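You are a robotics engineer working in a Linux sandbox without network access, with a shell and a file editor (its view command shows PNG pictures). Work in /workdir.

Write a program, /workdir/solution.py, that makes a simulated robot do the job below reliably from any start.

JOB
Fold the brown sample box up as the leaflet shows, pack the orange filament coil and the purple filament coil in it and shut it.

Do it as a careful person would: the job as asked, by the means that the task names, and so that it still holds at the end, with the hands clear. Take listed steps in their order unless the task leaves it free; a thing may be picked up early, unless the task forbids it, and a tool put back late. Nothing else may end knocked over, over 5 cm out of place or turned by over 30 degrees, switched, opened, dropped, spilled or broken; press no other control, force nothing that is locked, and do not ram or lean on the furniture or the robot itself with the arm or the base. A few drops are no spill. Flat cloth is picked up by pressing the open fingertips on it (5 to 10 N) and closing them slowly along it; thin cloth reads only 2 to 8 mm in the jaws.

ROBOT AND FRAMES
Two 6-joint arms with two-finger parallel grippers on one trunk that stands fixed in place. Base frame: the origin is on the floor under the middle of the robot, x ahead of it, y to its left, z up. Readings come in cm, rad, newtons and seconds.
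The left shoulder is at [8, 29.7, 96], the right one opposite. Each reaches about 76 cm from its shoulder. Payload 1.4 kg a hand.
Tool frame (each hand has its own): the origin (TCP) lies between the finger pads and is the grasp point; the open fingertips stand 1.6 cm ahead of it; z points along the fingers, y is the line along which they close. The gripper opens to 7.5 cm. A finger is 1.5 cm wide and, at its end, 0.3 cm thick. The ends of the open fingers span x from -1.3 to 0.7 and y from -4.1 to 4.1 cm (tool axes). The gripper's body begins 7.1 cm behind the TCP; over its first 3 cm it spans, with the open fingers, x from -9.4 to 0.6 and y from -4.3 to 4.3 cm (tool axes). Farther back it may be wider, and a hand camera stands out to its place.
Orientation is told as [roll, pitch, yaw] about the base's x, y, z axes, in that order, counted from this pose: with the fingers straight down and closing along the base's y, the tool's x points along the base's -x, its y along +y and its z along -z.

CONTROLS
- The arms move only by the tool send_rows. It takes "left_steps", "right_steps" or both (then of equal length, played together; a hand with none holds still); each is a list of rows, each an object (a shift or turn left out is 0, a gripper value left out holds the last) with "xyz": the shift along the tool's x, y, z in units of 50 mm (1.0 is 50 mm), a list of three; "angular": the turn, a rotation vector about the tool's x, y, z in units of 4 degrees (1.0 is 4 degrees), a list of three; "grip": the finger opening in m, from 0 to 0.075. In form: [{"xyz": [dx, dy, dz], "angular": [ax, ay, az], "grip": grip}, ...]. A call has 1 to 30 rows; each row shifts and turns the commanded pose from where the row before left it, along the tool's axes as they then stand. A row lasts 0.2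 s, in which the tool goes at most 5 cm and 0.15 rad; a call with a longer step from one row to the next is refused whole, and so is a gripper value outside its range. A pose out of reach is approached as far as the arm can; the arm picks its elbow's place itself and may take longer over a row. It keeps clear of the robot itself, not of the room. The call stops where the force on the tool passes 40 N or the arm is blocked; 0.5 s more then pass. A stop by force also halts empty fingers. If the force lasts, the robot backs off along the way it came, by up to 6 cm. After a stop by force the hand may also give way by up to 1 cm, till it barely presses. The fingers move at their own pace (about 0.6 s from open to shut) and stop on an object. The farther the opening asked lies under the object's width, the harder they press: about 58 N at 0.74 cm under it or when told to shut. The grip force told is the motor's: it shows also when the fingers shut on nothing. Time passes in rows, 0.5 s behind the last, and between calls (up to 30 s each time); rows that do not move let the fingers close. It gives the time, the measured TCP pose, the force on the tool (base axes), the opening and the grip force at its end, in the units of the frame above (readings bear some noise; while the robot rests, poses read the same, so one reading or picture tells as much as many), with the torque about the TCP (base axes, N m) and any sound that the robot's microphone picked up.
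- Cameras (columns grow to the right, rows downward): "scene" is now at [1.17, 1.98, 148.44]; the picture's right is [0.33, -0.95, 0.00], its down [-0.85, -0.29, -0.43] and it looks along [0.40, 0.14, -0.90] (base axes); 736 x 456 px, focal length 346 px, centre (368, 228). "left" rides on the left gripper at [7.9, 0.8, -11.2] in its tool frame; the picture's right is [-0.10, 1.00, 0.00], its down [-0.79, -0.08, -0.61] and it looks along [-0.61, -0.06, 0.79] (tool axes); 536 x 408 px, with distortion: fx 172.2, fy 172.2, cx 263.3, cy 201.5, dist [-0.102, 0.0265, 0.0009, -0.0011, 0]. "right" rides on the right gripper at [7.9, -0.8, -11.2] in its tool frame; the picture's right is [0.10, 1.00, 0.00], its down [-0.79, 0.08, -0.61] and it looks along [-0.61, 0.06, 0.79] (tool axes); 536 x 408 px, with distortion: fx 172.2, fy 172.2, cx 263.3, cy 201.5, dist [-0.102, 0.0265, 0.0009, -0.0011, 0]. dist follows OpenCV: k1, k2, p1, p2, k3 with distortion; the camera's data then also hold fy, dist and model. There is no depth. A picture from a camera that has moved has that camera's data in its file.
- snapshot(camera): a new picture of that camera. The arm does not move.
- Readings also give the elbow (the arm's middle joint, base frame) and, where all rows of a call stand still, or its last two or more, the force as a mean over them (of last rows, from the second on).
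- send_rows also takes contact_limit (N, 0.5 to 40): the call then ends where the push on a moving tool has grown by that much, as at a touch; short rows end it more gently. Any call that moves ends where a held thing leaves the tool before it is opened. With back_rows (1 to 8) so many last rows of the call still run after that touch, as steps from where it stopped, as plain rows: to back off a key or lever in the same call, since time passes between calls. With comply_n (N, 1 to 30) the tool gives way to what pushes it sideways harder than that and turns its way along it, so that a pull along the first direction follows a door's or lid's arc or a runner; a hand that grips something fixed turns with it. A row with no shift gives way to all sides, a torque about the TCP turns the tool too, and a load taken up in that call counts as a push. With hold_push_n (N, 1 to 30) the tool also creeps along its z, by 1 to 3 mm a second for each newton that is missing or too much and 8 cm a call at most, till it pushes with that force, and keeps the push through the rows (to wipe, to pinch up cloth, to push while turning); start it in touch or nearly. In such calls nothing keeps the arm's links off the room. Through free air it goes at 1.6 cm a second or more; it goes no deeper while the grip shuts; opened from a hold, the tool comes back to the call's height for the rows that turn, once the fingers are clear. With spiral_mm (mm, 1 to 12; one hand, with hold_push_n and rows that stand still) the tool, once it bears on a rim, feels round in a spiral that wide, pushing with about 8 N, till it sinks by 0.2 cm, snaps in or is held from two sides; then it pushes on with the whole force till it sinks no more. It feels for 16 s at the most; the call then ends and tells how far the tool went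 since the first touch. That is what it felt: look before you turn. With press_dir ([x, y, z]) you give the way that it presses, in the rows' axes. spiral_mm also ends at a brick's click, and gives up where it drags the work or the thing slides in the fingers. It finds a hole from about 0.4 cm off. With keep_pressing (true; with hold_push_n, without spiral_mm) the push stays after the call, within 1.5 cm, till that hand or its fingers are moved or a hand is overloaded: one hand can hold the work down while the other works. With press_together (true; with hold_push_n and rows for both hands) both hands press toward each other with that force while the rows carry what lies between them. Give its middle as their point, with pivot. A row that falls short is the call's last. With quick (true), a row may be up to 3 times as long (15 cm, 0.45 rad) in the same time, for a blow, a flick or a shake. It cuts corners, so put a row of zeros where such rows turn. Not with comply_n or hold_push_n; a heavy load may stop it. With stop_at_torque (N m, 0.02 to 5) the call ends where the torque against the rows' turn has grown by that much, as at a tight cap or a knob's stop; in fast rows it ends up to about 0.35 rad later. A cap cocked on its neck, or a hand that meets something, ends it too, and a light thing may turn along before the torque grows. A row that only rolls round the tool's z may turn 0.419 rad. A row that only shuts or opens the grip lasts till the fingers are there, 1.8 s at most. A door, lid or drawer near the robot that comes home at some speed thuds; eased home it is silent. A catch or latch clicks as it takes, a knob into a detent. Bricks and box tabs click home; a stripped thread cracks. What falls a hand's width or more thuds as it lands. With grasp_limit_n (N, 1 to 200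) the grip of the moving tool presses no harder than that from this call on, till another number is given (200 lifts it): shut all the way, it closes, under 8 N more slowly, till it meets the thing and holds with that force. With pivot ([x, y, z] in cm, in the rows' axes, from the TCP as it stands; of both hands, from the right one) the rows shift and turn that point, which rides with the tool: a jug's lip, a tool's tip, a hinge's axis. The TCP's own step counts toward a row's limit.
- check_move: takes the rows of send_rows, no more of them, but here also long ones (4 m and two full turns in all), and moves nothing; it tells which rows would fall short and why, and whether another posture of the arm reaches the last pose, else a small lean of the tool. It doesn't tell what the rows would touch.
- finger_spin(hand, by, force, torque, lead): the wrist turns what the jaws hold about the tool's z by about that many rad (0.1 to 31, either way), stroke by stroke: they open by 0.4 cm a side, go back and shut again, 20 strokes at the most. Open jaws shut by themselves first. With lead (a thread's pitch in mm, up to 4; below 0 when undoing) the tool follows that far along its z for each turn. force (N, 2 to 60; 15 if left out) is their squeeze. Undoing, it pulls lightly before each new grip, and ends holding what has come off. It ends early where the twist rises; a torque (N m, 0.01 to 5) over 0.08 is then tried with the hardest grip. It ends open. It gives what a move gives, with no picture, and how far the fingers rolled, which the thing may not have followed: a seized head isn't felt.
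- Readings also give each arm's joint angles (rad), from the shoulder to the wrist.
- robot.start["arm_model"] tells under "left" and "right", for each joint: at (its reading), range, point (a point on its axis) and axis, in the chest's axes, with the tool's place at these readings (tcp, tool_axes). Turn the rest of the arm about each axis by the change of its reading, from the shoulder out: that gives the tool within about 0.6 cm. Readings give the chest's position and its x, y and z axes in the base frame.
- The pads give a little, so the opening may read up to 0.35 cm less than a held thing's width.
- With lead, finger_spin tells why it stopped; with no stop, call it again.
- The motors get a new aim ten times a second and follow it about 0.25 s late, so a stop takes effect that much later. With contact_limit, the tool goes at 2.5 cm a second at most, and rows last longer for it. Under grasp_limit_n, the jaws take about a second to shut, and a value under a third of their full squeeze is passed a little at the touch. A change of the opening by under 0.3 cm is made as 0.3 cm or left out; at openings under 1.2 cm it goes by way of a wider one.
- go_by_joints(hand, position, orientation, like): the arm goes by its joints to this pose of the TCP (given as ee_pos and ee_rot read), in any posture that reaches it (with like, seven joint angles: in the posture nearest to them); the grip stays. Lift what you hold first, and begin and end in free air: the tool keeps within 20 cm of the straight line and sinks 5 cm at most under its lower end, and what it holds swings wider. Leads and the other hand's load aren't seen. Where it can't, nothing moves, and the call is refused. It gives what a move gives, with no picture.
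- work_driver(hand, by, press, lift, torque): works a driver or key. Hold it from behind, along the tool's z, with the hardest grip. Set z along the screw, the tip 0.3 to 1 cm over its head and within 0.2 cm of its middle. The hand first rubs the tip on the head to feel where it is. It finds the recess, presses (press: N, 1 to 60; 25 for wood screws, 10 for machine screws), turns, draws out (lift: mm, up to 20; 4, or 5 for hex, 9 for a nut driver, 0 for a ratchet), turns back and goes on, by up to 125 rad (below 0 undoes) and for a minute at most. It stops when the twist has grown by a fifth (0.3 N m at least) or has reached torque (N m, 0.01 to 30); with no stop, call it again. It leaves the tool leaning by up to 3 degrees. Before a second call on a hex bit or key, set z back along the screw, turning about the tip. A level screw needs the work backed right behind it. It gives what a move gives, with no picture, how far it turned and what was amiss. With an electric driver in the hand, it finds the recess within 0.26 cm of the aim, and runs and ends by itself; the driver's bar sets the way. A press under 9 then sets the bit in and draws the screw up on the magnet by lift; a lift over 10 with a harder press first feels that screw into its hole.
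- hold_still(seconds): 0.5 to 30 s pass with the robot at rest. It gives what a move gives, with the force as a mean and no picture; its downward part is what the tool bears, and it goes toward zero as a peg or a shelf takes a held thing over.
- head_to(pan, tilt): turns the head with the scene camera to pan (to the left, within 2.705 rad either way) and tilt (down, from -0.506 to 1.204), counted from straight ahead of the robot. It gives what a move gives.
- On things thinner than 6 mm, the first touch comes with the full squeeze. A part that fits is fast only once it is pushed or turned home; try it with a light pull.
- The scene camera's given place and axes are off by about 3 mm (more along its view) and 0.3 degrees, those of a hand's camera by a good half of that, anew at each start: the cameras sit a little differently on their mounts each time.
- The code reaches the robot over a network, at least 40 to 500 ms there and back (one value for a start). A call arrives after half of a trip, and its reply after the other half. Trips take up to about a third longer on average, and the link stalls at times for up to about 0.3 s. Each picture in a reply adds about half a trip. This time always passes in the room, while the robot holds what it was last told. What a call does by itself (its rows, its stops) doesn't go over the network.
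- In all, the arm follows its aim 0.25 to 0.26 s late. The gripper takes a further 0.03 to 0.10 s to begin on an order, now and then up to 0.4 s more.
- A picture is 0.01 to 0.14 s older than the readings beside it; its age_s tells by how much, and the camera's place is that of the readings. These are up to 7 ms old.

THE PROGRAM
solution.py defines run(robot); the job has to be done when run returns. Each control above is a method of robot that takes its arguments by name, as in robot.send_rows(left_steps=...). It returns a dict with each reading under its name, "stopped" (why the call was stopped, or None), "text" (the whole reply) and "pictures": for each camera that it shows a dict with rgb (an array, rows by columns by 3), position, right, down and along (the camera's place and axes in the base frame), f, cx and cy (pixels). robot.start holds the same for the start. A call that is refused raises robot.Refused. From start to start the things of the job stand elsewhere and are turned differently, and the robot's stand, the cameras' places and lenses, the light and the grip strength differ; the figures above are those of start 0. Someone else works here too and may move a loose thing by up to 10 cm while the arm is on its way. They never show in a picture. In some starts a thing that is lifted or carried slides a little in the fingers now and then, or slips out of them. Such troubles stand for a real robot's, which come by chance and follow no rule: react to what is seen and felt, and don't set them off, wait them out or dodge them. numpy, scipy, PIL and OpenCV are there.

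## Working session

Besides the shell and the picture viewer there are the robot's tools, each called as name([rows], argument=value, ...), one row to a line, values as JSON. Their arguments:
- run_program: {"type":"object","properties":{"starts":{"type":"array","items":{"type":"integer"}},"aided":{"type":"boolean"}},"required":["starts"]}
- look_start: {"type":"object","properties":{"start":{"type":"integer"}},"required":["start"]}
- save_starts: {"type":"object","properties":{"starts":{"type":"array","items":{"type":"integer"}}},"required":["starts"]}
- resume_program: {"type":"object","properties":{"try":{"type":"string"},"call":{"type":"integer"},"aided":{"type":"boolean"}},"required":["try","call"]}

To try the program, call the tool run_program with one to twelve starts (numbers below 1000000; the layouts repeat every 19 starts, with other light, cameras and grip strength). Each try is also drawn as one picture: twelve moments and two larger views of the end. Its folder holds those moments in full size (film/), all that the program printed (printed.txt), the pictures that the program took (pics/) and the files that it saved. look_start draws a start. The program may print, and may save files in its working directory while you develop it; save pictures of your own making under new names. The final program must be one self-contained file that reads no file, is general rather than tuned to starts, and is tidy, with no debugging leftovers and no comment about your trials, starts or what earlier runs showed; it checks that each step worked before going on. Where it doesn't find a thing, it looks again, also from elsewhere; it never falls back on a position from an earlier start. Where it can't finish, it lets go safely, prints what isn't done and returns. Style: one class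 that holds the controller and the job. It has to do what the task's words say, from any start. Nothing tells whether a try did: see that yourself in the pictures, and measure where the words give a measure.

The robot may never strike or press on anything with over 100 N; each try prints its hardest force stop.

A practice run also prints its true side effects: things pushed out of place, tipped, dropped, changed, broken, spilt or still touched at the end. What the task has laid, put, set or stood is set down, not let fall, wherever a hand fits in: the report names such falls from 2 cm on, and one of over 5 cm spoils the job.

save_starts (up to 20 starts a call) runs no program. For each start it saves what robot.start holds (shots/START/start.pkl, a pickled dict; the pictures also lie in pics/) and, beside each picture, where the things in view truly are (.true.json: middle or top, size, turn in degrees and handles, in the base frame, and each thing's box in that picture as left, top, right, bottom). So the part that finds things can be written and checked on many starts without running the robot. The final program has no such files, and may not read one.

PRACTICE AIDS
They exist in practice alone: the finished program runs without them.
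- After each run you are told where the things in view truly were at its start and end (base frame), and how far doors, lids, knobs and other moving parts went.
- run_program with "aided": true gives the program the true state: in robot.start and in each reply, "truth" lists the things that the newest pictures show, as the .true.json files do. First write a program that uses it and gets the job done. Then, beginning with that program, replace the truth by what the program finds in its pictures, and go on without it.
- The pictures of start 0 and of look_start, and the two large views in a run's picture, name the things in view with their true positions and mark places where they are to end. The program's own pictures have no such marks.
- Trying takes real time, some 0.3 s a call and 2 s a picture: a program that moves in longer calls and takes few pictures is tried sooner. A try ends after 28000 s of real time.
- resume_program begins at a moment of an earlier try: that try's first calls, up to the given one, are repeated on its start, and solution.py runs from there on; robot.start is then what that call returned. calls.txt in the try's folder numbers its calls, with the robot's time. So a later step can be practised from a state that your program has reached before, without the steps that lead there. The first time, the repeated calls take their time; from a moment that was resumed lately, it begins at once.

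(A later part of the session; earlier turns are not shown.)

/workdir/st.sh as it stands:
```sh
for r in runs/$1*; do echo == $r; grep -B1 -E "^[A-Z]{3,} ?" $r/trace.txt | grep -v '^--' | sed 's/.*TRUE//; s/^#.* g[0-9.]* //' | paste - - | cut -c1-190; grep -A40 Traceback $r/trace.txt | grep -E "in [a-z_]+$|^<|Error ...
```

```bash
cd /workdir && ls && wc -l src/*.py exp_base.py exp.py && sh st.sh 065
```

```text
__pycache__
an.py
build.sh
c_job_033.py
c_job_034.py
c_job_046.py
c_job_049.py
c_job_054.py
c_job_056.py
cal.pkl
cal.py
cal2.pkl
cal2.py
cal3.py
exp.py
exp_026.py
exp_029.py
exp_033.py
exp_038.py
exp_039.py
exp_044.py
exp_046.py
exp_047.py
exp_050.py
exp_052.py
exp_054.py
exp_056.py
exp_base.py
f2.py
f3.py
f4.py
f5.py
f6.py
feas.py
fr.py
geo.py
kin.py
lag.py
lay.py
ld.py
lib0.py
lib1.py
lk.sh
mont.py
outl.py
pics
runs
shots
solution.py
src
st.sh
start0
tab.py
tr.py
tr.sh
trk.py
v
vis0.py
  311 src/a_head.py
  314 src/b_ctrl.py
  525 src/c_job.py
  115 src/dev.py
   57 exp_base.py
   61 exp.py
 1383 total
== runs/065_start12
inner=44 | box(38.1,16.4,-2.5)	CREASED 44
 inner=41 Sn=80 EnF=-3? EnB=-3 Sf=80 | box(38.3,16.4,-3.3)	SIDES 112
 inner=38 Sn=81? EnF=78 EnB=82 Sf=80 EfF=76 EfB=82 | box(38.2,8.7,2.9)	EARS 148
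front=42 inner=44 Sn=77 EnF=78 EnB=82 Sf=76 EfF=76 EfB=82 | box(38.4,8.7,2.9)	LIFTED 159
front=92 top=4 inner=56 Sn=75 EnF=96 EnB=82 Sf=74 EfF=96 EfB=82 | box(38.4,8.7,2.9)	RAISED 163
front=90 top=80 inner=101 Sn=89 EnF=90 EnB=64 Sf=89 EfF=90 EfB=62 | box(38.0,8.9,3.4) tilt4	LOCK 185 2
front=90 top=78 inner=101 Sn=89 EnF=90? EnB=102 Sf=91 EfF=90 EfB=102 | box(37.2,10.0,0.2)	TUCKED 201
front=90 top=78 inner=101 flap=70 Sn=89? Wn=89 EnF=90 EnB=101 Sf=91? Wf=94 EfF=90 EfB=101 | box(36.6,10.4,1.1)	WINGS 262
 front=90 top=78 inner=101 back=31 flap=66 Sn=89? Wn=89 EnF=90 EnB=101 Sf=91? Wf=94 EfF=90 EfB=100 | box(38.2,6.5,0.4)	BACK 284
front=90 top=78 inner=101 back=31? flap=66 Sn=89 Wn=89 EnF=90 EnB=101 Sf=91 Wf=94 EfF=90 EfB=100? | box(38.2,6.5,0.2)	PACKED 300
 front=90 top=77 inner=102 back=91 lid=58 flap=71 Sn=89 Wn=89 EnF=90? EnB=101 Sf=91 Wf=94 EfF=90? EfB=100 | box(38.5,6.4,-0.4)	GUIDE 313
 front=90 top=77 inner=102 back=89 lid=85 flap=93 Sn=89 Wn=89 EnF=90? EnB=100 Sf=91 Wf=94 EfF=90? EfB=100 | box(38.5,6.0,-0.7)	TUCKEDFLAP 321
 front=90 top=77 inner=102 back=89 lid=94 flap=86 Sn=90 Wn=89 EnF=90? EnB=98 Sf=91 Wf=94 EfF=90? EfB=99 | box(38.6,5.9,-0.9)	END
   TEXT heard: click, click
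== runs/065_start13
inner=44 | box(43.7,16.7,-1.8)	CREASED 51
 inner=42 Sn=78 Sf=79 | box(41.2,17.5,-2.4)	SIDES 114
 inner=38 Sn=80 EnF=78 EnB=82 Sf=79 EfF=75 EfB=82 | box(40.3,8.6,-1.3)	EARS 150
front=41 inner=44 Sn=77 EnF=78 EnB=82 Sf=74 EfF=75 EfB=82 | box(40.3,8.7,-1.4)	LIFTED 161
front=88 top=5 inner=61 Sn=75 EnF=89 EnB=82 Sf=73 EfF=91 EfB=82 | box(40.3,8.7,-1.4)	RAISED 165
front=90 top=84 inner=96 Sn=89 EnF=90 EnB=44 Sf=89 EfF=90 EfB=71 | box(40.6,8.4,-1.3)	LOCK 193 2
run experiment locking tuck_ear move play play play <run_path>.Halted: out of reach 
   TEXT heard: click, click
== runs/065_start16
inner=44 | box(37.8,16.6,-1.6)	CREASED 62
run experiment prelude lay_side hold_floor move play play play <run_path>.Halted: out of reach 
== runs/065_start2
inner=30 | box(39.2,17.0,-3.3)	PRIED 32
run experiment prelude crease_top move play play play <run_path>.Halted: stopped in row 20 (left hand): the force on the tool passed its limit at 40 N (the readings are from after the stop); the commanded pose is now the measured one 
== runs/065_start31
inner=28 | box(38.1,18.1,-0.2)	PRIED 32
 top=16 inner=26 | box(38.3,16.3,0.9)	CREASED 51
 top=19 inner=28 Sn=81 EnF=-7? EnB=-7 Sf=80 | box(38.7,16.2,-2.2)	SIDES 112
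 top=16 inner=27 Sn=83? EnF=78 EnB=82 Sf=81 EfF=77 EfB=82 | box(38.8,8.6,3.8)	EARS 148
front=40 top=22 inner=31 Sn=78 EnF=78 EnB=82 Sf=76 EfF=77 EfB=82 | box(39.0,8.5,4.2)	LIFTED 159
front=91 top=25 inner=42 Sn=77 EnF=97 EnB=82 Sf=76 EfF=99 EfB=82 | box(39.0,8.5,4.2)	RAISED 163
run experiment locking lock_inner move play play play <run_path>.Halted: stopped in row 2 (right hand): the force on the tool passed its limit at 40 N (the readings are from after the stop); the commanded pose is now the measured one 
== runs/065_start35
inner=41 | box(37.8,16.2,-2.5)	CREASED 55
 inner=39 Sn=78 Sf=78 | box(36.6,16.2,-3.1)	SIDES 116
 inner=36 Sn=79? EnF=78 EnB=83 Sf=79 EfF=79 EfB=82 | box(39.3,8.7,5.5)	EARS 153
front=41 inner=42 Sn=76 EnF=78 EnB=83 Sf=76 EfF=79 EfB=80 | box(39.3,8.7,6.0)	LIFTED 164
front=91 top=4 inner=56 Sn=75 EnF=93 EnB=83 Sf=75 EfF=93 EfB=79 | box(39.3,8.7,6.0)	RAISED 168
run experiment locking lock_inner move play play play <run_path>.Halted: out of reach 
```

```bash
cd /workdir && cat src/a_head.py
```

```text
"""Fold a flat mailer box, pack two filament coils in it and shut it.

Lengths are in cm. The box frame has its origin on the table under the middle of the box's floor:
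u runs towards the far side wall, v towards the lid, w up. Side -1 is near the robot, side +1 far.
"""
import re
from collections import namedtuple
from contextlib import suppress
from types import SimpleNamespace

import cv2
import numpy as np
from scipy.spatial.transform import Rotation

TABLE = 74.0
CARD = 0.3
TIP = 1.6  # the fingertips stand this far ahead of the TCP
HANDS = ("left", "right")
DOWN = np.diag([-1.0, 1.0, -1.0])
JOINTS = [0, 1, 3, 4, 5, 6]
FINGERS = np.array([(x, side * (0.3 + 0.28 * back), -back)  # corners of the shut fingers' end, from their tips
                    for back in (0, 1.3) for x in (0.7, -0.8 - 0.6 * back) for side in (-1, 1)])


def unit(vector):
    vector = np.asarray(vector, float)
    return vector / np.maximum(np.linalg.norm(vector, axis=-1, keepdims=True), 1e-9)


def turn(rotvec):
    """The rotation matrix of a rotation vector."""
    return cv2.Rodrigues(np.asarray(rotvec, float))[0]


def rotvec(matrix):
    return Rotation.from_matrix(matrix).as_rotvec()


def about(axis, degrees):
    return turn(unit(axis) * np.radians(degrees))


def yawed(degrees):
    return about([0, 0, 1], degrees)


def polar(radius, degrees):
    return radius * np.array([np.cos(np.radians(degrees)), np.sin(np.radians(degrees))])


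def steps(start, end, most):
    """Evenly spaced values after start up to end, at most so far apart."""
    return np.linspace(start, end, int(abs(end - start) / most) + 2)[1:]


def nearest_rotation(matrix):
    left, _, right = np.linalg.svd(np.asarray(matrix, float))
    return left @ right


def box_panels():
    """name: (parent, a point on the crease, the crease's axis, outline), all on the flat blank."""
    def mirrored(half):
        return half + [(-u, v) for u, v in reversed(half)]

    panels = {
        "floor": (None, (0, 0), (1, 0), mirrored([(7.65, -8.15), (7.65, 8.15)])),
        "front": ("floor", (0, -8.15), (-1, 0), mirrored([(7.65, -13.96), (7.65, -8.15)])),
        "top": ("front", (0, -13.96), (-1, 0), mirrored([(7.35, -14.64), (7.35, -13.96)])),
        "inner": ("top", (0, -14.64), (-1, 0), mirrored([(7.15, -20.25), (7.3, -14.64)])),
        "back": ("floor", (0, 8.15), (1, 0), mirrored([(7.65, 8.15), (7.65, 13.97)])),
        "lid": ("back", (0, 13.97), (1, 0), mirrored([(7.2, 13.97), (7.2, 29.29)])),
        "flap": ("lid", (0, 29.29), (1, 0), mirrored([(6.75, 29.29), (5.6, 34.3)])),
    }
    side = [(7.65, -7.82), (13.45, -7.82), (13.45, 7.82), (7.65, 7.82)]
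    ear = [(7.95, 7.82), (13.25, 7.82), (13.25, 12.1), (12.2, 13.72), (7.95, 13.72)]
    wing = [(7.2, 14.55), (8.2, 14.7), (9.3, 15.4), (10.9, 17.4), (12.2, 19.9), (12.2, 26.6), (7.2, 28.6)]
    for s in (-1, 1):
        panels["side", s] = ("floor", (7.65 * s, 0), (0, -s), [(s * u, v) for u, v in side])
        panels["wing", s] = ("lid", (7.2 * s, 0), (0, -s), [(s * u, v) for u, v in wing])
        for end in (-1, 1):
            panels["ear", s, end] = (("side", s), (0, 7.82 * end), (end, 0), [(s * u, end * v) for u, v in ear])
    return panels


PANELS = box_panels()


def panel_frames(folds):
    """name: (rotation, shift) that carry a point of the flat blank's mid-plane into the box frame."""
    frames = {None: (np.eye(3), np.array([0, 0, CARD / 2]))}
    for name, (parent, point, axis, _) in PANELS.items():
        rotation, shift = frames[parent]
        fold = about([*axis, 0], folds.get(name, 0.0))
        point = np.array([*point, 0.0])
        frames[name] = (rotation @ fold, shift + rotation @ (point - fold @ point))
    return frames


def panel_sides(name):
    """The start, end and outward normal of each side of a panel's outline."""
    corners = np.array(PANELS[name][3], float)
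    ends = np.roll(corners, -1, 0)
    normals = unit((ends - corners)[:, ::-1])  * [1, -1]
    normals *= np.sign(((corners - corners.mean(0)) * normals).sum(1))[:, None]
    return corners, ends, normals


def edge_samples(spacing):
    """Points along cut edges and creases: panel, point, direction, outward normal, is a crease."""
    def on_crease(name, point):
        _, origin, axis, outline = PANELS[name]
        off = np.subtract(outline + [point], origin)
        across, along = off @ [axis[1], -axis[0]], off @ axis
        hinged = along[:-1][np.abs(across[:-1]) < 0.01]
        return name != "floor" and abs(across[-1]) < 0.01 and hinged.min() < along[-1] < hinged.max()

    found = []
    for index, name in enumerate(PANELS):
        children = [child for child in PANELS if PANELS[child][0] == name]
        for start, end, normal in zip(*panel_sides(name)):
            length = np.linalg.norm(end - start)
            count = int(length / spacing)
            for part in (np.arange(count) + 0.5) / max(count, 1):
                point = start + part * (end - start)
                if not any(on_crease(child, point) for child in children):
                    found.append((index, [*point, 0], [*unit(end - start), 0], [*normal, 0], on_crease(name, point)))
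    return [np.array(column) for column in zip(*found)]


SIDES = {name: panel_sides(name) for name in PANELS}
SAMPLES = edge_samples(0.9)
NAMES = list(PANELS)
CARRIED = np.eye(len(NAMES), dtype=bool)  # [panel, crease]: folding that crease moves that panel
for _index, _name in enumerate(NAMES[1:], 1):
    CARRIED[_index] |= CARRIED[NAMES.index(PANELS[_name][0])]

# The estimate: the box's x, y and yaw, the folds (degrees), and for each arm its errors
# (six joint zeros in rad, the base's shift, the camera's shift on its mount), then the head camera's shift and turn.
BOX = slice(0, 3)
FOLDS = slice(3, 3 + len(NAMES))
ERRORS = {"left": slice(FOLDS.stop, FOLDS.stop + 12), "right": slice(FOLDS.stop + 12, FOLDS.stop + 24)}
HEAD = slice(FOLDS.stop + 24, FOLDS.stop + 30)
SIZE = HEAD.stop
JOINT_FRICTION = np.array([0.006, 0.020, 0.016, 0.032, 0.016, 0.019])  # rad that a joint trails its command
JOINT_STIFFNESS = np.array([8000, 8000, 8000, 760, 760, 760])  # N cm per rad
MOST_LEAD = 13  # a command farther than this from the tool counts as a blocked arm
Waypoint = namedtuple("Waypoint", "position rotation grip push aside step")
Row = namedtuple("Row", "joints grip push aside miss")

# Where the left hand works on the panels that it raises from the table: a point on the crease, the bearing
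# away from it, the panel's width, the tool's yaw, and how far the tool may roll there.
Crease = namedtuple("Crease", "place bearing width yaw roll")
CREASES = {"flap": Crease((0, 29.29), 90, 5.0, 0, 60), "inner": Crease((-2, -14.55), -90, 5.7, 0, 45),
           **{("side", s): Crease((7.65 * s, 3), 90 - 90 * s, 5.8, -90, 55) for s in (-1, 1)},
           **{("wing", s): Crease((7.2 * s, 23), 90 - 90 * s, 5.0, -90, 60) for s in (-1, 1)}}


def camera_of(picture):
    axes = nearest_rotation(np.array([picture["right"], picture["down"], picture["along"]]).T)
    return SimpleNamespace(position=np.array(picture["position"], float), axes=axes, f=picture["f"],
                           centre=np.array([picture["cx"], picture["cy"]]), rgb=picture["rgb"],
                           dist=np.array(picture.get("dist", np.zeros(5)), float))


def project(camera, points):
    local = (points - camera.position) @ camera.axes
    depth = np.maximum(local[..., 2], 1e-3)
    x, y = local[..., 0] / depth, local[..., 1] / depth
    r2 = np.minimum(x * x + y * y, 20)
    k1, k2, p1, p2, k3 = camera.dist
    gain = 1 + r2 * (k1 + r2 * (k2 + r2 * k3))
    return camera.centre + camera.f * np.stack([x * gain + 2 * p1 * x * y + p2 * (r2 + 2 * x * x),
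                                                y * gain + 2 * p2 * x * y + p1 * (r2 + 2 * y * y)], -1)


def colour_features(rgb):
    """Brightness, redness and greenness on a log scale, so that the light's strength drops out."""
    log = np.log(cv2.GaussianBlur(rgb.astype(np.float32), (0, 0), 0.6) + 12)
    red, green, blue = cv2.split(log)
    return cv2.merge([(red + green + blue) / 3, 2 * (red - blue), 3 * green - 1.5 * (red + blue)])


def placed_panels(state):
    """Rotation and shift of every panel in the base frame."""
    frames = panel_frames(dict(zip(NAMES, state[FOLDS])))
    yaw = yawed(state[2])
    return (np.array([yaw @ frames[name][0] for name in NAMES]),
            np.array([yaw @ frames[name][1] + [state[0], state[1], TABLE] for name in NAMES]))


def edge_profiles(camera, features, state, reach, panels=None):
    """For each edge sample in view: how much the picture looks like that edge, reach pixels to either side."""
    rotations, shifts = placed_panels(state)
    chosen = slice(None) if panels is None else panels[SAMPLES[0]]
    panel, point, along, outward, crease = (column[chosen] for column in SAMPLES)
    point, along, outward = (np.einsum("nij,nj->ni", rotations[panel], v) for v in (point, along, outward))
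    point += shifts[panel]
    view = unit(camera.position - point)
    distance = np.linalg.norm(camera.position - point, axis=1)
    seen = view @ camera.axes[:, 2] < -0.3
    for index, name in enumerate(NAMES):
        start, eye = (point - shifts[index]) @ rotations[index], (camera.position - shifts[index]) @ rotations[index]
        part = start[:, 2] / (start[:, 2] - eye[2] + 1e-9)
        hit = start[:, :2] + part[:, None] * (eye[:2] - start[:, :2])
        corners, _, normals = SIDES[name]
        inside = ((hit[:, None] - corners) * normals).sum(2).max(1) < 0.3
        seen &= ~(inside & (np.abs(start[:, 2]) > 0.2) & (part > 0) & (part < 1) & (panel != index))
    face = rotations[panel][:, :, 2]
    rim = point + face * np.sign((face * view).sum(1))[:, None] * CARD / 2
    point = np.where((((outward * view).sum(1) > 0) & ~crease)[:, None], point, rim)
    pixel = project(camera, point)
    seen &= (pixel > 5).all(1) & (pixel < np.array(features.shape[1::-1]) - 5).all(1)
    if seen.sum() < 3:
        return None
    panel, point, along, outward, crease, rim, pixel, distance = (
        v[seen] for v in (panel, point, along, outward, crease, rim, pixel, distance))
    tangent = unit(project(camera, point + 0.1 * along) - pixel)
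    normal = tangent[:, ::-1] * [1, -1]
    normal *= np.sign(((project(camera, point + 0.1 * outward) - pixel) * normal).sum(1) + 1e-9)[:, None]
    thickness = np.abs(((project(camera, rim) - pixel) * normal).sum(1))
    scale = np.clip(0.13 * camera.f / distance, 0.75, 2.0)
    offsets = np.arange(-reach, reach + 0.01, 0.5)
    smear = (np.linspace(-2.4, 2.4, 5) * scale[:, None])[:, None, :, None] * tangent[:, None, None]

    def colours(aside):
        grid = pixel[:, None, None] + (offsets + aside[:, None])[:, :, None, None] * normal[:, None, None] + smear
        taken = cv2.remap(features, grid.reshape(len(pixel), -1, 2).astype(np.float32), None, cv2.INTER_LINEAR,
                          borderMode=cv2.BORDER_REPLICATE)
        return taken.reshape(len(pixel), len(offsets), 5, 3).mean(2)

    inner, middle, outer = (colours(k * (thickness + 1.5 * scale)) for k in (-1, 0, 1))
    before, after = colours(-3 * scale)[..., 0], colours(3 * scale)[..., 0]
    cut = np.linalg.norm(inner - outer, axis=2) + 2 * np.maximum(np.minimum(inner, outer) - middle, 0)[..., 0]
    groove = 2.5 * np.maximum((before + after) / 2 - middle[..., 0] - np.abs(before - after) / 4, 0)
    flat = crease & (np.abs(state[FOLDS])[panel] < 20)
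    response = np.sqrt(np.where(flat[:, None], groove, cut)) * ((inner[..., 1] > 0.25) & (outer[..., 1] > 0.15))
    slope = np.stack([((project(camera, point + 0.01 * e) - pixel) * normal).sum(1) / 0.01 for e in np.eye(3)], 1)
    hinges = [(shifts[i] + rotations[i] @ [*PANELS[name][1], 0], rotations[i] @ [*PANELS[name][2], 0])
              for i, name in enumerate(NAMES)]
    by_state = np.zeros((len(pixel), FOLDS.stop))
    by_state[:, :2] = slope[:, :2]
    by_state[:, 2] = np.radians(np.cross(point - [state[0], state[1], 0], slope)[:, 2])
    for index, (origin, axis) in enumerate(hinges[1:], 1):
        by_state[:, FOLDS.start + index] = np.radians(np.cross(point - origin, slope) @ axis) * CARRIED[panel, index]
    by_camera = -np.hstack([slope, np.cross(point - camera.position, slope)])
    return SimpleNamespace(panel=panel, pixel=pixel, normal=normal, offsets=offsets, response=response,
                           by_state=by_state, by_camera=by_camera)


def arm_of(start, hand):
    model, chest = start["arm_model"][hand], np.array(start["chest position"])
    return SimpleNamespace(at=np.array(model["at"])[JOINTS], limits=np.array(model["range"])[JOINTS],
                           points=np.array(model["point"])[JOINTS] + chest, axes=unit(np.array(model["axis"])[JOINTS]),
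                           tcp=np.array(model["tcp"]) + chest, tool=nearest_rotation(np.array(model["tool_axes"]).T))


def forward(arm, joints):
    """The TCP, the tool's axes, and a point on and the direction of each joint's axis."""
    rotation, shift, points, axes = np.eye(3), np.zeros(3), [], []
    for point, axis, angle in zip(arm.points, arm.axes, joints - arm.at):
        points.append(rotation @ point + shift)
        axes.append(rotation @ axis)
        rotation = rotation @ turn(axis * angle)
        shift = points[-1] - rotation @ point
    return rotation @ arm.tcp + shift, rotation @ arm.tool, np.array(points), np.array(axes)


def jacobian(point, points, axes):
    arms = point - points
    return np.vstack([(axes[:, [1, 2, 0]] * arms[:, [2, 0, 1]] - axes[:, [2, 0, 1]] * arms[:, [1, 2, 0]]).T, axes.T])


def inverse(arm, position, rotation, joints, low, high):
    """Joint angles between low and high for a pose, and by how much (cm) they miss it."""
    weights = np.array([1, 1, 1, 12, 12, 12])
    for _ in range(40):
        tcp, tool, points, axes = forward(arm, joints)
        error = np.r_[position - tcp, cv2.Rodrigues(rotation @ tool.T)[0][:, 0]] * weights
        if error @ error < 1e-4:
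            break
        slope = jacobian(tcp, points, axes) * weights[:, None]
        step = np.linalg.solve(slope.T @ slope + 0.5 * np.eye(6), slope.T @ error)
        stuck = ((joints <= low) & (step < 0)) | ((joints >= high) & (step > 0))
        if stuck.any():
            slope[:, stuck] = 0
            step = np.linalg.solve(slope.T @ slope + 0.5 * np.eye(6), slope.T @ error)
        if np.abs(step).max() < 2e-4:
            break
        joints = np.clip(joints + step * min(1, 0.4 / np.abs(step).max()), low, high)
    return joints, np.linalg.norm(error)


def sag(arm, joints):
    """How far the hand's weight bends the wrist joints beyond their readings."""
    _, tool, points, axes = forward(arm, joints)
    moment = np.cross(points[5] - points, [0, 0, -1.0]) + np.cross(2.2 * tool[:, 2], [0, 0, -1.0])
    return (moment * axes).sum(1) * [0, 0, 0, 0.0025, 0.0025, 0]


def lean(yaw, towards=0.0, tilt=0.0):
    """The upright tool turned by yaw (0: its camera on the -u side), its fingers then tilted towards a bearing."""
    return yawed(towards) @ about([0, -1, 0], tilt) @ yawed(yaw - towards) @ DOWN


class Halted(Exception):
    """A move ended before its last row."""


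class Stuck(Exception):
    """The job cannot go on."""
```

```bash
cd /workdir && cat src/b_ctrl.py
```

```text
class BoxPacker:
    def __init__(self, robot):
        self.robot = robot
        self.now = robot.start
        self.arms = {hand: arm_of(robot.start, hand) for hand in HANDS}
        self.state = np.zeros(SIZE)
        spread = np.zeros(SIZE)
        for hand in HANDS:
            spread[ERRORS[hand]] = [0.025, 0.025, 0.025, 0.05, 0.05, 0.05, 0.5, 0.5, 0.3, 0.12, 0.12, 0.12]
        spread[HEAD] = [0.25, 0.25, 0.35, 0.004, 0.004, 0.004]
        self.cov = np.diag(spread ** 2)
        self.sent = {hand: self.read_pose(hand) for hand in HANDS}
        self.aim = {hand: self.joints(hand) for hand in HANDS}
        self.lead = {hand: np.zeros(6) for hand in HANDS}
        self.grip = {hand: 7.5 for hand in HANDS}
        self.push = {hand: np.zeros(3) for hand in HANDS}
        self.bias = {hand: np.zeros(6) for hand in HANDS}
        self.unsure = {hand: True for hand in HANDS}
        self.clicks = 0

    # ---- arms ----

    def joints(self, hand):
        return np.array(self.now[hand + "_joint angles"])[JOINTS]

    def read_pose(self, hand):
        return (np.array(self.now[hand + "_ee_pos"], float),
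                Rotation.from_euler("xyz", self.now[hand + "_ee_rot"]).as_matrix() @ DOWN)

    def true_chain(self, hand, joints, state=None):
        """forward() for these readings, with the arm's estimated errors."""
        errors = (self.state if state is None else state)[ERRORS[hand]]
        tcp, tool, points, axes = forward(self.arms[hand], joints + errors[:6] + sag(self.arms[hand], joints))
        return tcp + errors[6:9], tool, points + errors[6:9], axes

    def pose(self, hand):
        return self.true_chain(hand, self.joints(hand))[:2]

    def aimed(self, hand):
        return self.true_chain(hand, self.aim[hand])[:2]

    def solve(self, hand, position, rotation, joints=None):
        """The readings at which the tool truly has this pose, and by how much it is missed."""
        arm, errors = self.arms[hand], self.state[ERRORS[hand]]
        joints = self.aim[hand] if joints is None else joints
        offset = errors[:6] + sag(arm, joints)
        low, high = arm.limits[:, 0] + 0.05, arm.limits[:, 1] - 0.05
        low[2] = 0.42
        joints, miss = inverse(arm, position - errors[6:9], rotation, joints + offset, low + offset, high + offset)
        return joints - offset, miss

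    def plan(self, hand, waypoints, usual):
        """The rows along straight lines through the waypoints."""
        (position, rotation), joints = self.aimed(hand), self.aim[hand]
        grip, push, rows = self.grip[hand], self.push[hand], []
        for goal in waypoints:
            twist = rotvec(goal.rotation @ rotation.T)
            goal_grip = grip if goal.grip is None else goal.grip
            step = goal.step or usual
            count = int(max(1, np.ceil(max(np.linalg.norm(goal.position - position) / step,
                                           np.linalg.norm(twist) / min(0.11, 0.07 * step),
                                           np.linalg.norm(goal.push - push) / 4, abs(goal_grip - grip) / 2.0))))
            count = 1 if step > 50 else count
            for part in np.arange(1, count + 1) / count:
                joints, miss = self.solve(hand, position + part * (goal.position - position),
                                          turn(part * twist) @ rotation, joints)
                rows.append(Row(joints, grip + part * (goal_grip - grip), push + part * (goal.push - push), goal.aside, miss))
            position, rotation, grip, push = goal.position, goal.rotation, goal_grip, goal.push
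        return rows

    def command(self, hand, row):
        """The pose to command for a row: the soft joints are led by their friction and by the wanted push."""
        arm = self.arms[hand]
        tcp, tool, points, axes = forward(arm, row.joints)
        slope = jacobian(tcp + tool @ [0, row.aside, TIP], points, axes)[:3]
        bias = row.push @ slope / JOINT_STIFFNESS
        bias *= MOST_LEAD / max(np.linalg.norm(slope @ bias), MOST_LEAD)
        self.lead[hand] = np.clip(self.lead[hand] + (row.joints + bias - self.aim[hand] - self.bias[hand]) / 0.008, -1, 1)
        self.aim[hand], self.bias[hand], self.grip[hand], self.push[hand] = row.joints, bias, row.grip, row.push
        joints = np.clip(row.joints + bias + self.lead[hand] * JOINT_FRICTION, *(arm.limits + [0.01, -0.01]).T)
        return forward(arm, joints)[:2]

    def subdivided(self, targets):
        """The commanded poses and grips, with more put between those that are too far apart for one row."""
        poses, dense = dict(self.sent), []
        for target in targets:
            moves = {hand: (position - poses[hand][0], rotvec(poses[hand][1].T @ rotation))
                     for hand, (position, rotation, _) in target.items()}
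            count = int(max(max(np.linalg.norm(shift) / 4.9, np.linalg.norm(twist) / 0.147)
                            for shift, twist in moves.values())) + 1
            dense += [{hand: (poses[hand][0] + part * shift, poses[hand][1] @ turn(part * twist), target[hand][2])
                       for hand, (shift, twist) in moves.items()} for part in np.arange(1, count + 1) / count]
            poses.update(dense[-1])
        return dense

    def send(self, targets, **options):
        """One call of send_rows."""
        rows = {hand + "_steps": [] for hand in targets[0]}
        for target in targets:
            for hand, (position, rotation, grip) in target.items():
                before, axes = self.sent[hand]
                rows[hand + "_steps"].append({"xyz": ((position - before) @ axes / 5).tolist(),
                                              "angular": (np.degrees(rotvec(axes.T @ rotation)) / 4).tolist(),
                                              "grip": float(np.clip(grip / 100, 0, 0.075))})
                self.sent[hand] = (position, rotation)
        self.now = self.robot.send_rows(**rows, **options)
        self.clicks += str(self.now.get("heard")).count("click")

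    def play(self, plans, **options):
        """Send the planned rows. Card is meant to slide in the jaws, so that halts nothing."""
        targets = [{hand: (*self.command(hand, rows[min(index, len(rows) - 1)]), self.grip[hand])
                    for hand, rows in plans.items()} for index in range(max(map(len, plans.values())))]
        while targets:
            targets = self.subdivided(targets)
            batch, targets = targets[:30], targets[30:]
            meant = {hand: (*self.sent[hand], self.grip[hand]) for hand in HANDS}
            self.send(batch, **options)
            stopped, short = self.now["stopped"], re.search(r"as far as the arm can: rows? (\d+)", self.now["text"])
            if stopped:
                self.sent = {hand: self.read_pose(hand) for hand in HANDS}
                self.unsure = {hand: True for hand in HANDS}
            elif short:
                self.sent.update({hand: batch[int(short[1]) - 1][hand][:2] for hand in plans})
                self.unsure.update({hand: True for hand in plans})
            if stopped and "left the tool" in stopped:
                row = int(re.search(r"stopped in row (\d+)", self.now["text"])[1])
                pressing = {hand: meant[hand] for hand in HANDS if self.push[hand].any()}
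                targets = [{**pressing, **target} for target in batch[min(row, len(batch) - 1):] + targets]
            elif stopped or short:
                for hand in HANDS if stopped else plans:
                    self.aim[hand] = self.joints(hand)
                    self.lead[hand], self.bias[hand], self.push[hand] = np.zeros(6), np.zeros(6), np.zeros(3)
                    self.grip[hand] = min(self.now[hand + "_finger_gap"], 7.5) if hand in plans else self.grip[hand]
                raise Halted(stopped or "out of reach")

    def anchor(self, hand):
        """In free air: command the present pose anew, so that the commanded pose is known again."""
        position, rotation = self.read_pose(hand)
        self.now = self.robot.go_by_joints(hand=hand, position=position.tolist(), orientation=self.now[hand + "_ee_rot"],
                                           like=self.now[hand + "_joint angles"])
        self.sent[hand], self.aim[hand], self.unsure[hand] = (position, rotation), self.joints(hand), False
        self.lead[hand], self.bias[hand], self.push[hand] = np.zeros(6), np.zeros(6), np.zeros(3)

    def move(self, step=2.5, left=None, right=None, **options):
        self.play({hand: self.plan(hand, points, step) for hand, points in zip(HANDS, (left, right)) if points}, **options)

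    def swing(self, **goals):
        """Go through free air by the joints."""
        plans, ends = {}, {}
        for hand, goal in goals.items():
            if self.unsure[hand]:
                self.anchor(hand)
            ends[hand] = self.solve(hand, goal.position, goal.rotation)
        count = int(max(np.abs(joints - self.aim[hand]).max() for hand, (joints, _) in ends.items()) / 0.08) + 2
        for hand, (joints, miss) in ends.items():
            grip = self.grip[hand] if goals[hand].grip is None else goals[hand].grip
            plans[hand] = [Row(self.aim[hand] + part * (joints - self.aim[hand]), grip, np.zeros(3), 0.0, miss)
                           for part in np.arange(1, count + 1) / count]
        self.play(plans)

    def back_off(self, hand, grip):
        """After a halt: open so wide and go up into free air."""
        for _ in range(3):
            position, rotation = self.aimed(hand)
            rise = np.array([0, 0, max(TABLE + 12 - position[2], 1.5)])
            with suppress(Halted):
                self.move(**{hand: [Waypoint(position + part * rise, rotation, grip, np.zeros(3), 0.0, 1.5)
                                    for part in (0.05, 0.1, 1)]})
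                break
        self.anchor(hand)

    # ---- the box frame ----

    def point(self, u, v, w):
        return yawed(self.state[2]) @ [u, v, w] + [self.state[0], self.state[1], TABLE]

    def local(self, point):
        return (point - self.point(0, 0, 0)) @ yawed(self.state[2])

    def at(self, tip, rotation, grip=None, aside=0.0, push=(0, 0, 0), step=None):
        """The waypoint that puts the fingertips (or a point aside of them along the tool's y) at a place on the box."""
        rotation = yawed(self.state[2]) @ rotation
        return Waypoint(self.point(*tip) - rotation @ [0, aside, TIP], rotation, grip, yawed(self.state[2]) @ push,
                        aside, step)

    @staticmethod
    def above(x, y, height, rotation, grip=None, step=None):
        """The waypoint that puts the fingertips so high over a place on the table."""
        return Waypoint([x, y, TABLE + height] - rotation[:, 2] * TIP, rotation, grip, np.zeros(3), 0.0, step)

    def tip(self, hand, aside=0.0):
        position, rotation = self.pose(hand)
        return self.local(position + rotation @ [0, aside, TIP])

    def fold(self, name):
        return self.state[FOLDS.start + NAMES.index(name)]

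    def expect(self, name, angle, spread):
        index = FOLDS.start + NAMES.index(name)
        self.cov[index, :] = self.cov[:, index] = 0
        self.state[index], self.cov[index, index] = angle, spread ** 2

    def loosen(self, shift, yaw):
        self.cov[BOX, BOX] += np.diag([shift, shift, yaw]) ** 2

    # ---- seeing ----

    def picture(self, name):
        return camera_of(self.robot.snapshot(camera=name)["pictures"][name])

    def corrected(self, name, camera, state):
        """The camera where it truly is by this state, and how its shift and turn depend on the state.

        Six more entries behind the state hold what the arm's errors do not explain in this one picture."""
        slope = np.hstack([np.zeros((6, SIZE)), np.eye(6)])
        position, axes = camera.position, camera.axes
        if name in HANDS:
            read_tcp, read_tool = forward(self.arms[name], self.joints(name))[:2]
            tcp, tool, points, joint_axes = self.true_chain(name, self.joints(name), state)
            position = tcp + tool @ ((position - read_tcp) @ read_tool + state[ERRORS[name]][9:])
            axes = tool @ read_tool.T @ axes
            slope[:, ERRORS[name]] = np.hstack([jacobian(position, points, joint_axes),
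                                                np.vstack([np.hstack([np.eye(3), tool]), np.zeros((3, 6))])])
        else:
            position, axes = position + state[HEAD][:3], turn(state[HEAD][3:]) @ axes
            slope[:, HEAD] = np.eye(6)
        moved = {"position": position + state[SIZE:SIZE + 3], "axes": turn(state[SIZE + 3:]) @ axes}
        return SimpleNamespace(**{**vars(camera), **moved}), slope

    def track(self, name, camera, slack=1):
        """Fit the box's edges to a picture and update the estimate; gives the share of edges that were found."""
        features = colour_features(camera.rgb)
        prior = np.r_[self.state, np.zeros(6)]
        cov = np.diag(np.r_[np.zeros(SIZE), np.repeat([0.12 * slack, 0.006 * slack] if name in HANDS else [0.02, 0.0003], 3) ** 2] + 1e-8)
        cov[:SIZE, :SIZE] += self.cov
        information = np.linalg.inv(cov)
        state = prior.copy()
        spreads = np.sqrt(np.diag(cov)[FOLDS])

        def look(reach, panels=None):
            view, slope = self.corrected(name, camera, state)
            edges = edge_profiles(view, features, state, reach, panels)
            if edges is not None:
                edges.slope = edges.by_camera @ slope
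                edges.slope[:, :FOLDS.stop] += edges.by_state
            return edges

        sure = ~(CARRIED & (spreads > 4)).any(1)
        edges = look(1, sure)
        if edges is not None:
            rigid = cov.copy()
            rigid[FOLDS, :] = rigid[:, FOLDS] = 0
            doubt = np.sqrt(np.percentile(np.einsum("ni,ij,nj->n", edges.slope, rigid, edges.slope), 75))
            if doubt > 2:
                state += self.best_guess(look(min(int(3 * doubt) + 3, 45), sure), rigid)
        for index in np.flatnonzero(spreads > 4):
            sure = ~(CARRIED & (spreads > 4) & (np.arange(len(NAMES)) > index)).any(1)
            angles = state[FOLDS.start + index] + np.arange(-9 * spreads[index], 4.01 * spreads[index], 2.5)
            scores = []
            for angle in angles[angles > -4]:
                state[FOLDS.start + index] = angle
                edges = look(2, CARRIED[:, index] & sure)
                found = 0 if edges is None else (np.minimum(edges.response.max(1), 0.7) - 0.3)[edges.response.any(1)].sum()
                scores.append(found - min(0.15 * ((angle - prior[FOLDS.start + index]) / spreads[index]) ** 2, 1.2))
            state[FOLDS.start + index] = angles[angles > -4][np.argmax(scores)]
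        for reach in (8, 5, 4, 3, 3):
            edges = look(reach)
            if edges is None:
                return 0.0
            response = np.maximum(edges.response - 0.12 - (reach > 5) * np.median(edges.response, 1, keepdims=True), 0)
            step = np.zeros(len(state))
            for width in reach / np.array([2, 2, 3]):
                expected = edges.slope @ step
                peak = (response * np.exp(-(edges.offsets - expected[:, None]) ** 2 / (2 * max(width, 1.5) ** 2))).argmax(1)
                near = response ** 4 * (np.abs(edges.offsets - edges.offsets[peak][:, None]) < 1.6)
                offset = near @ edges.offsets / (near.sum(1) + 1e-12)
                weight = np.minimum(response[np.arange(len(peak)), peak] / 0.2, 1)
                weight = weight / (1 + ((offset - expected) / max(width / 2, 0.7)) ** 2)
                total = edges.slope.T @ (edges.slope * weight[:, None]) / 4 + information
                step = np.linalg.solve(total, edges.slope.T @ (weight * offset) / 4 - information @ (state - prior))
            state += step
        counted = edges.response.any(1)
        self.found = dict(zip(NAMES, np.bincount(edges.panel, weight > 0.4, len(NAMES))))
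        self.fit = (self.corrected(name, camera, state)[0], state, edges, offset, weight)
        share = (weight > 0.4).sum() / (counted.sum() + 20)
        if share > 0.4:
            self.state, self.cov = state[:SIZE], np.linalg.inv(total)[:SIZE, :SIZE]
        return share

    @staticmethod
    def best_guess(edges, cov):
        """The step within a wide uncertainty that lays most edges on something like them."""
        random = np.random.default_rng(0)
        values, vectors = np.linalg.eigh(cov)
        root = vectors * np.sqrt(np.maximum(values, 0))
        _, strengths, directions = np.linalg.svd(edges.slope @ root, full_matrices=False)
        basis = root @ directions[:6].T
        slope = edges.slope @ basis
        strengths = np.maximum(strengths[:basis.shape[1]] / np.sqrt(len(slope)), 1e-3)
        response = np.maximum(np.minimum(edges.response, 0.7) - np.median(edges.response, 1, keepdims=True), 0)
        guesses = random.normal(size=(6000, basis.shape[1])) * 1.3
        for blur, keep in ((4, 150), (3, 60), (2, 20), (1, 5), (0.7, 1)):
            smooth = cv2.GaussianBlur(response, (0, 0), sigmaX=2 * blur, sigmaY=1e-3) * np.sqrt(blur + 1)
            index = np.rint((guesses @ slope.T - edges.offsets[0]) * 2).astype(int).clip(0, len(edges.offsets) - 1)
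            score = smooth[np.arange(len(slope)), index].sum(1) - 0.3 * (guesses ** 2).sum(1)
            best = guesses[np.argsort(-score)[:keep]]
            guesses = np.repeat(best, 3000 // keep, 0)
            guesses = np.vstack([best, guesses + random.normal(size=guesses.shape) * np.minimum(0.5 * blur / strengths, 0.5)])
        return basis @ best[0]

    def see(self, name):
        return self.track(name, self.picture(name))
```

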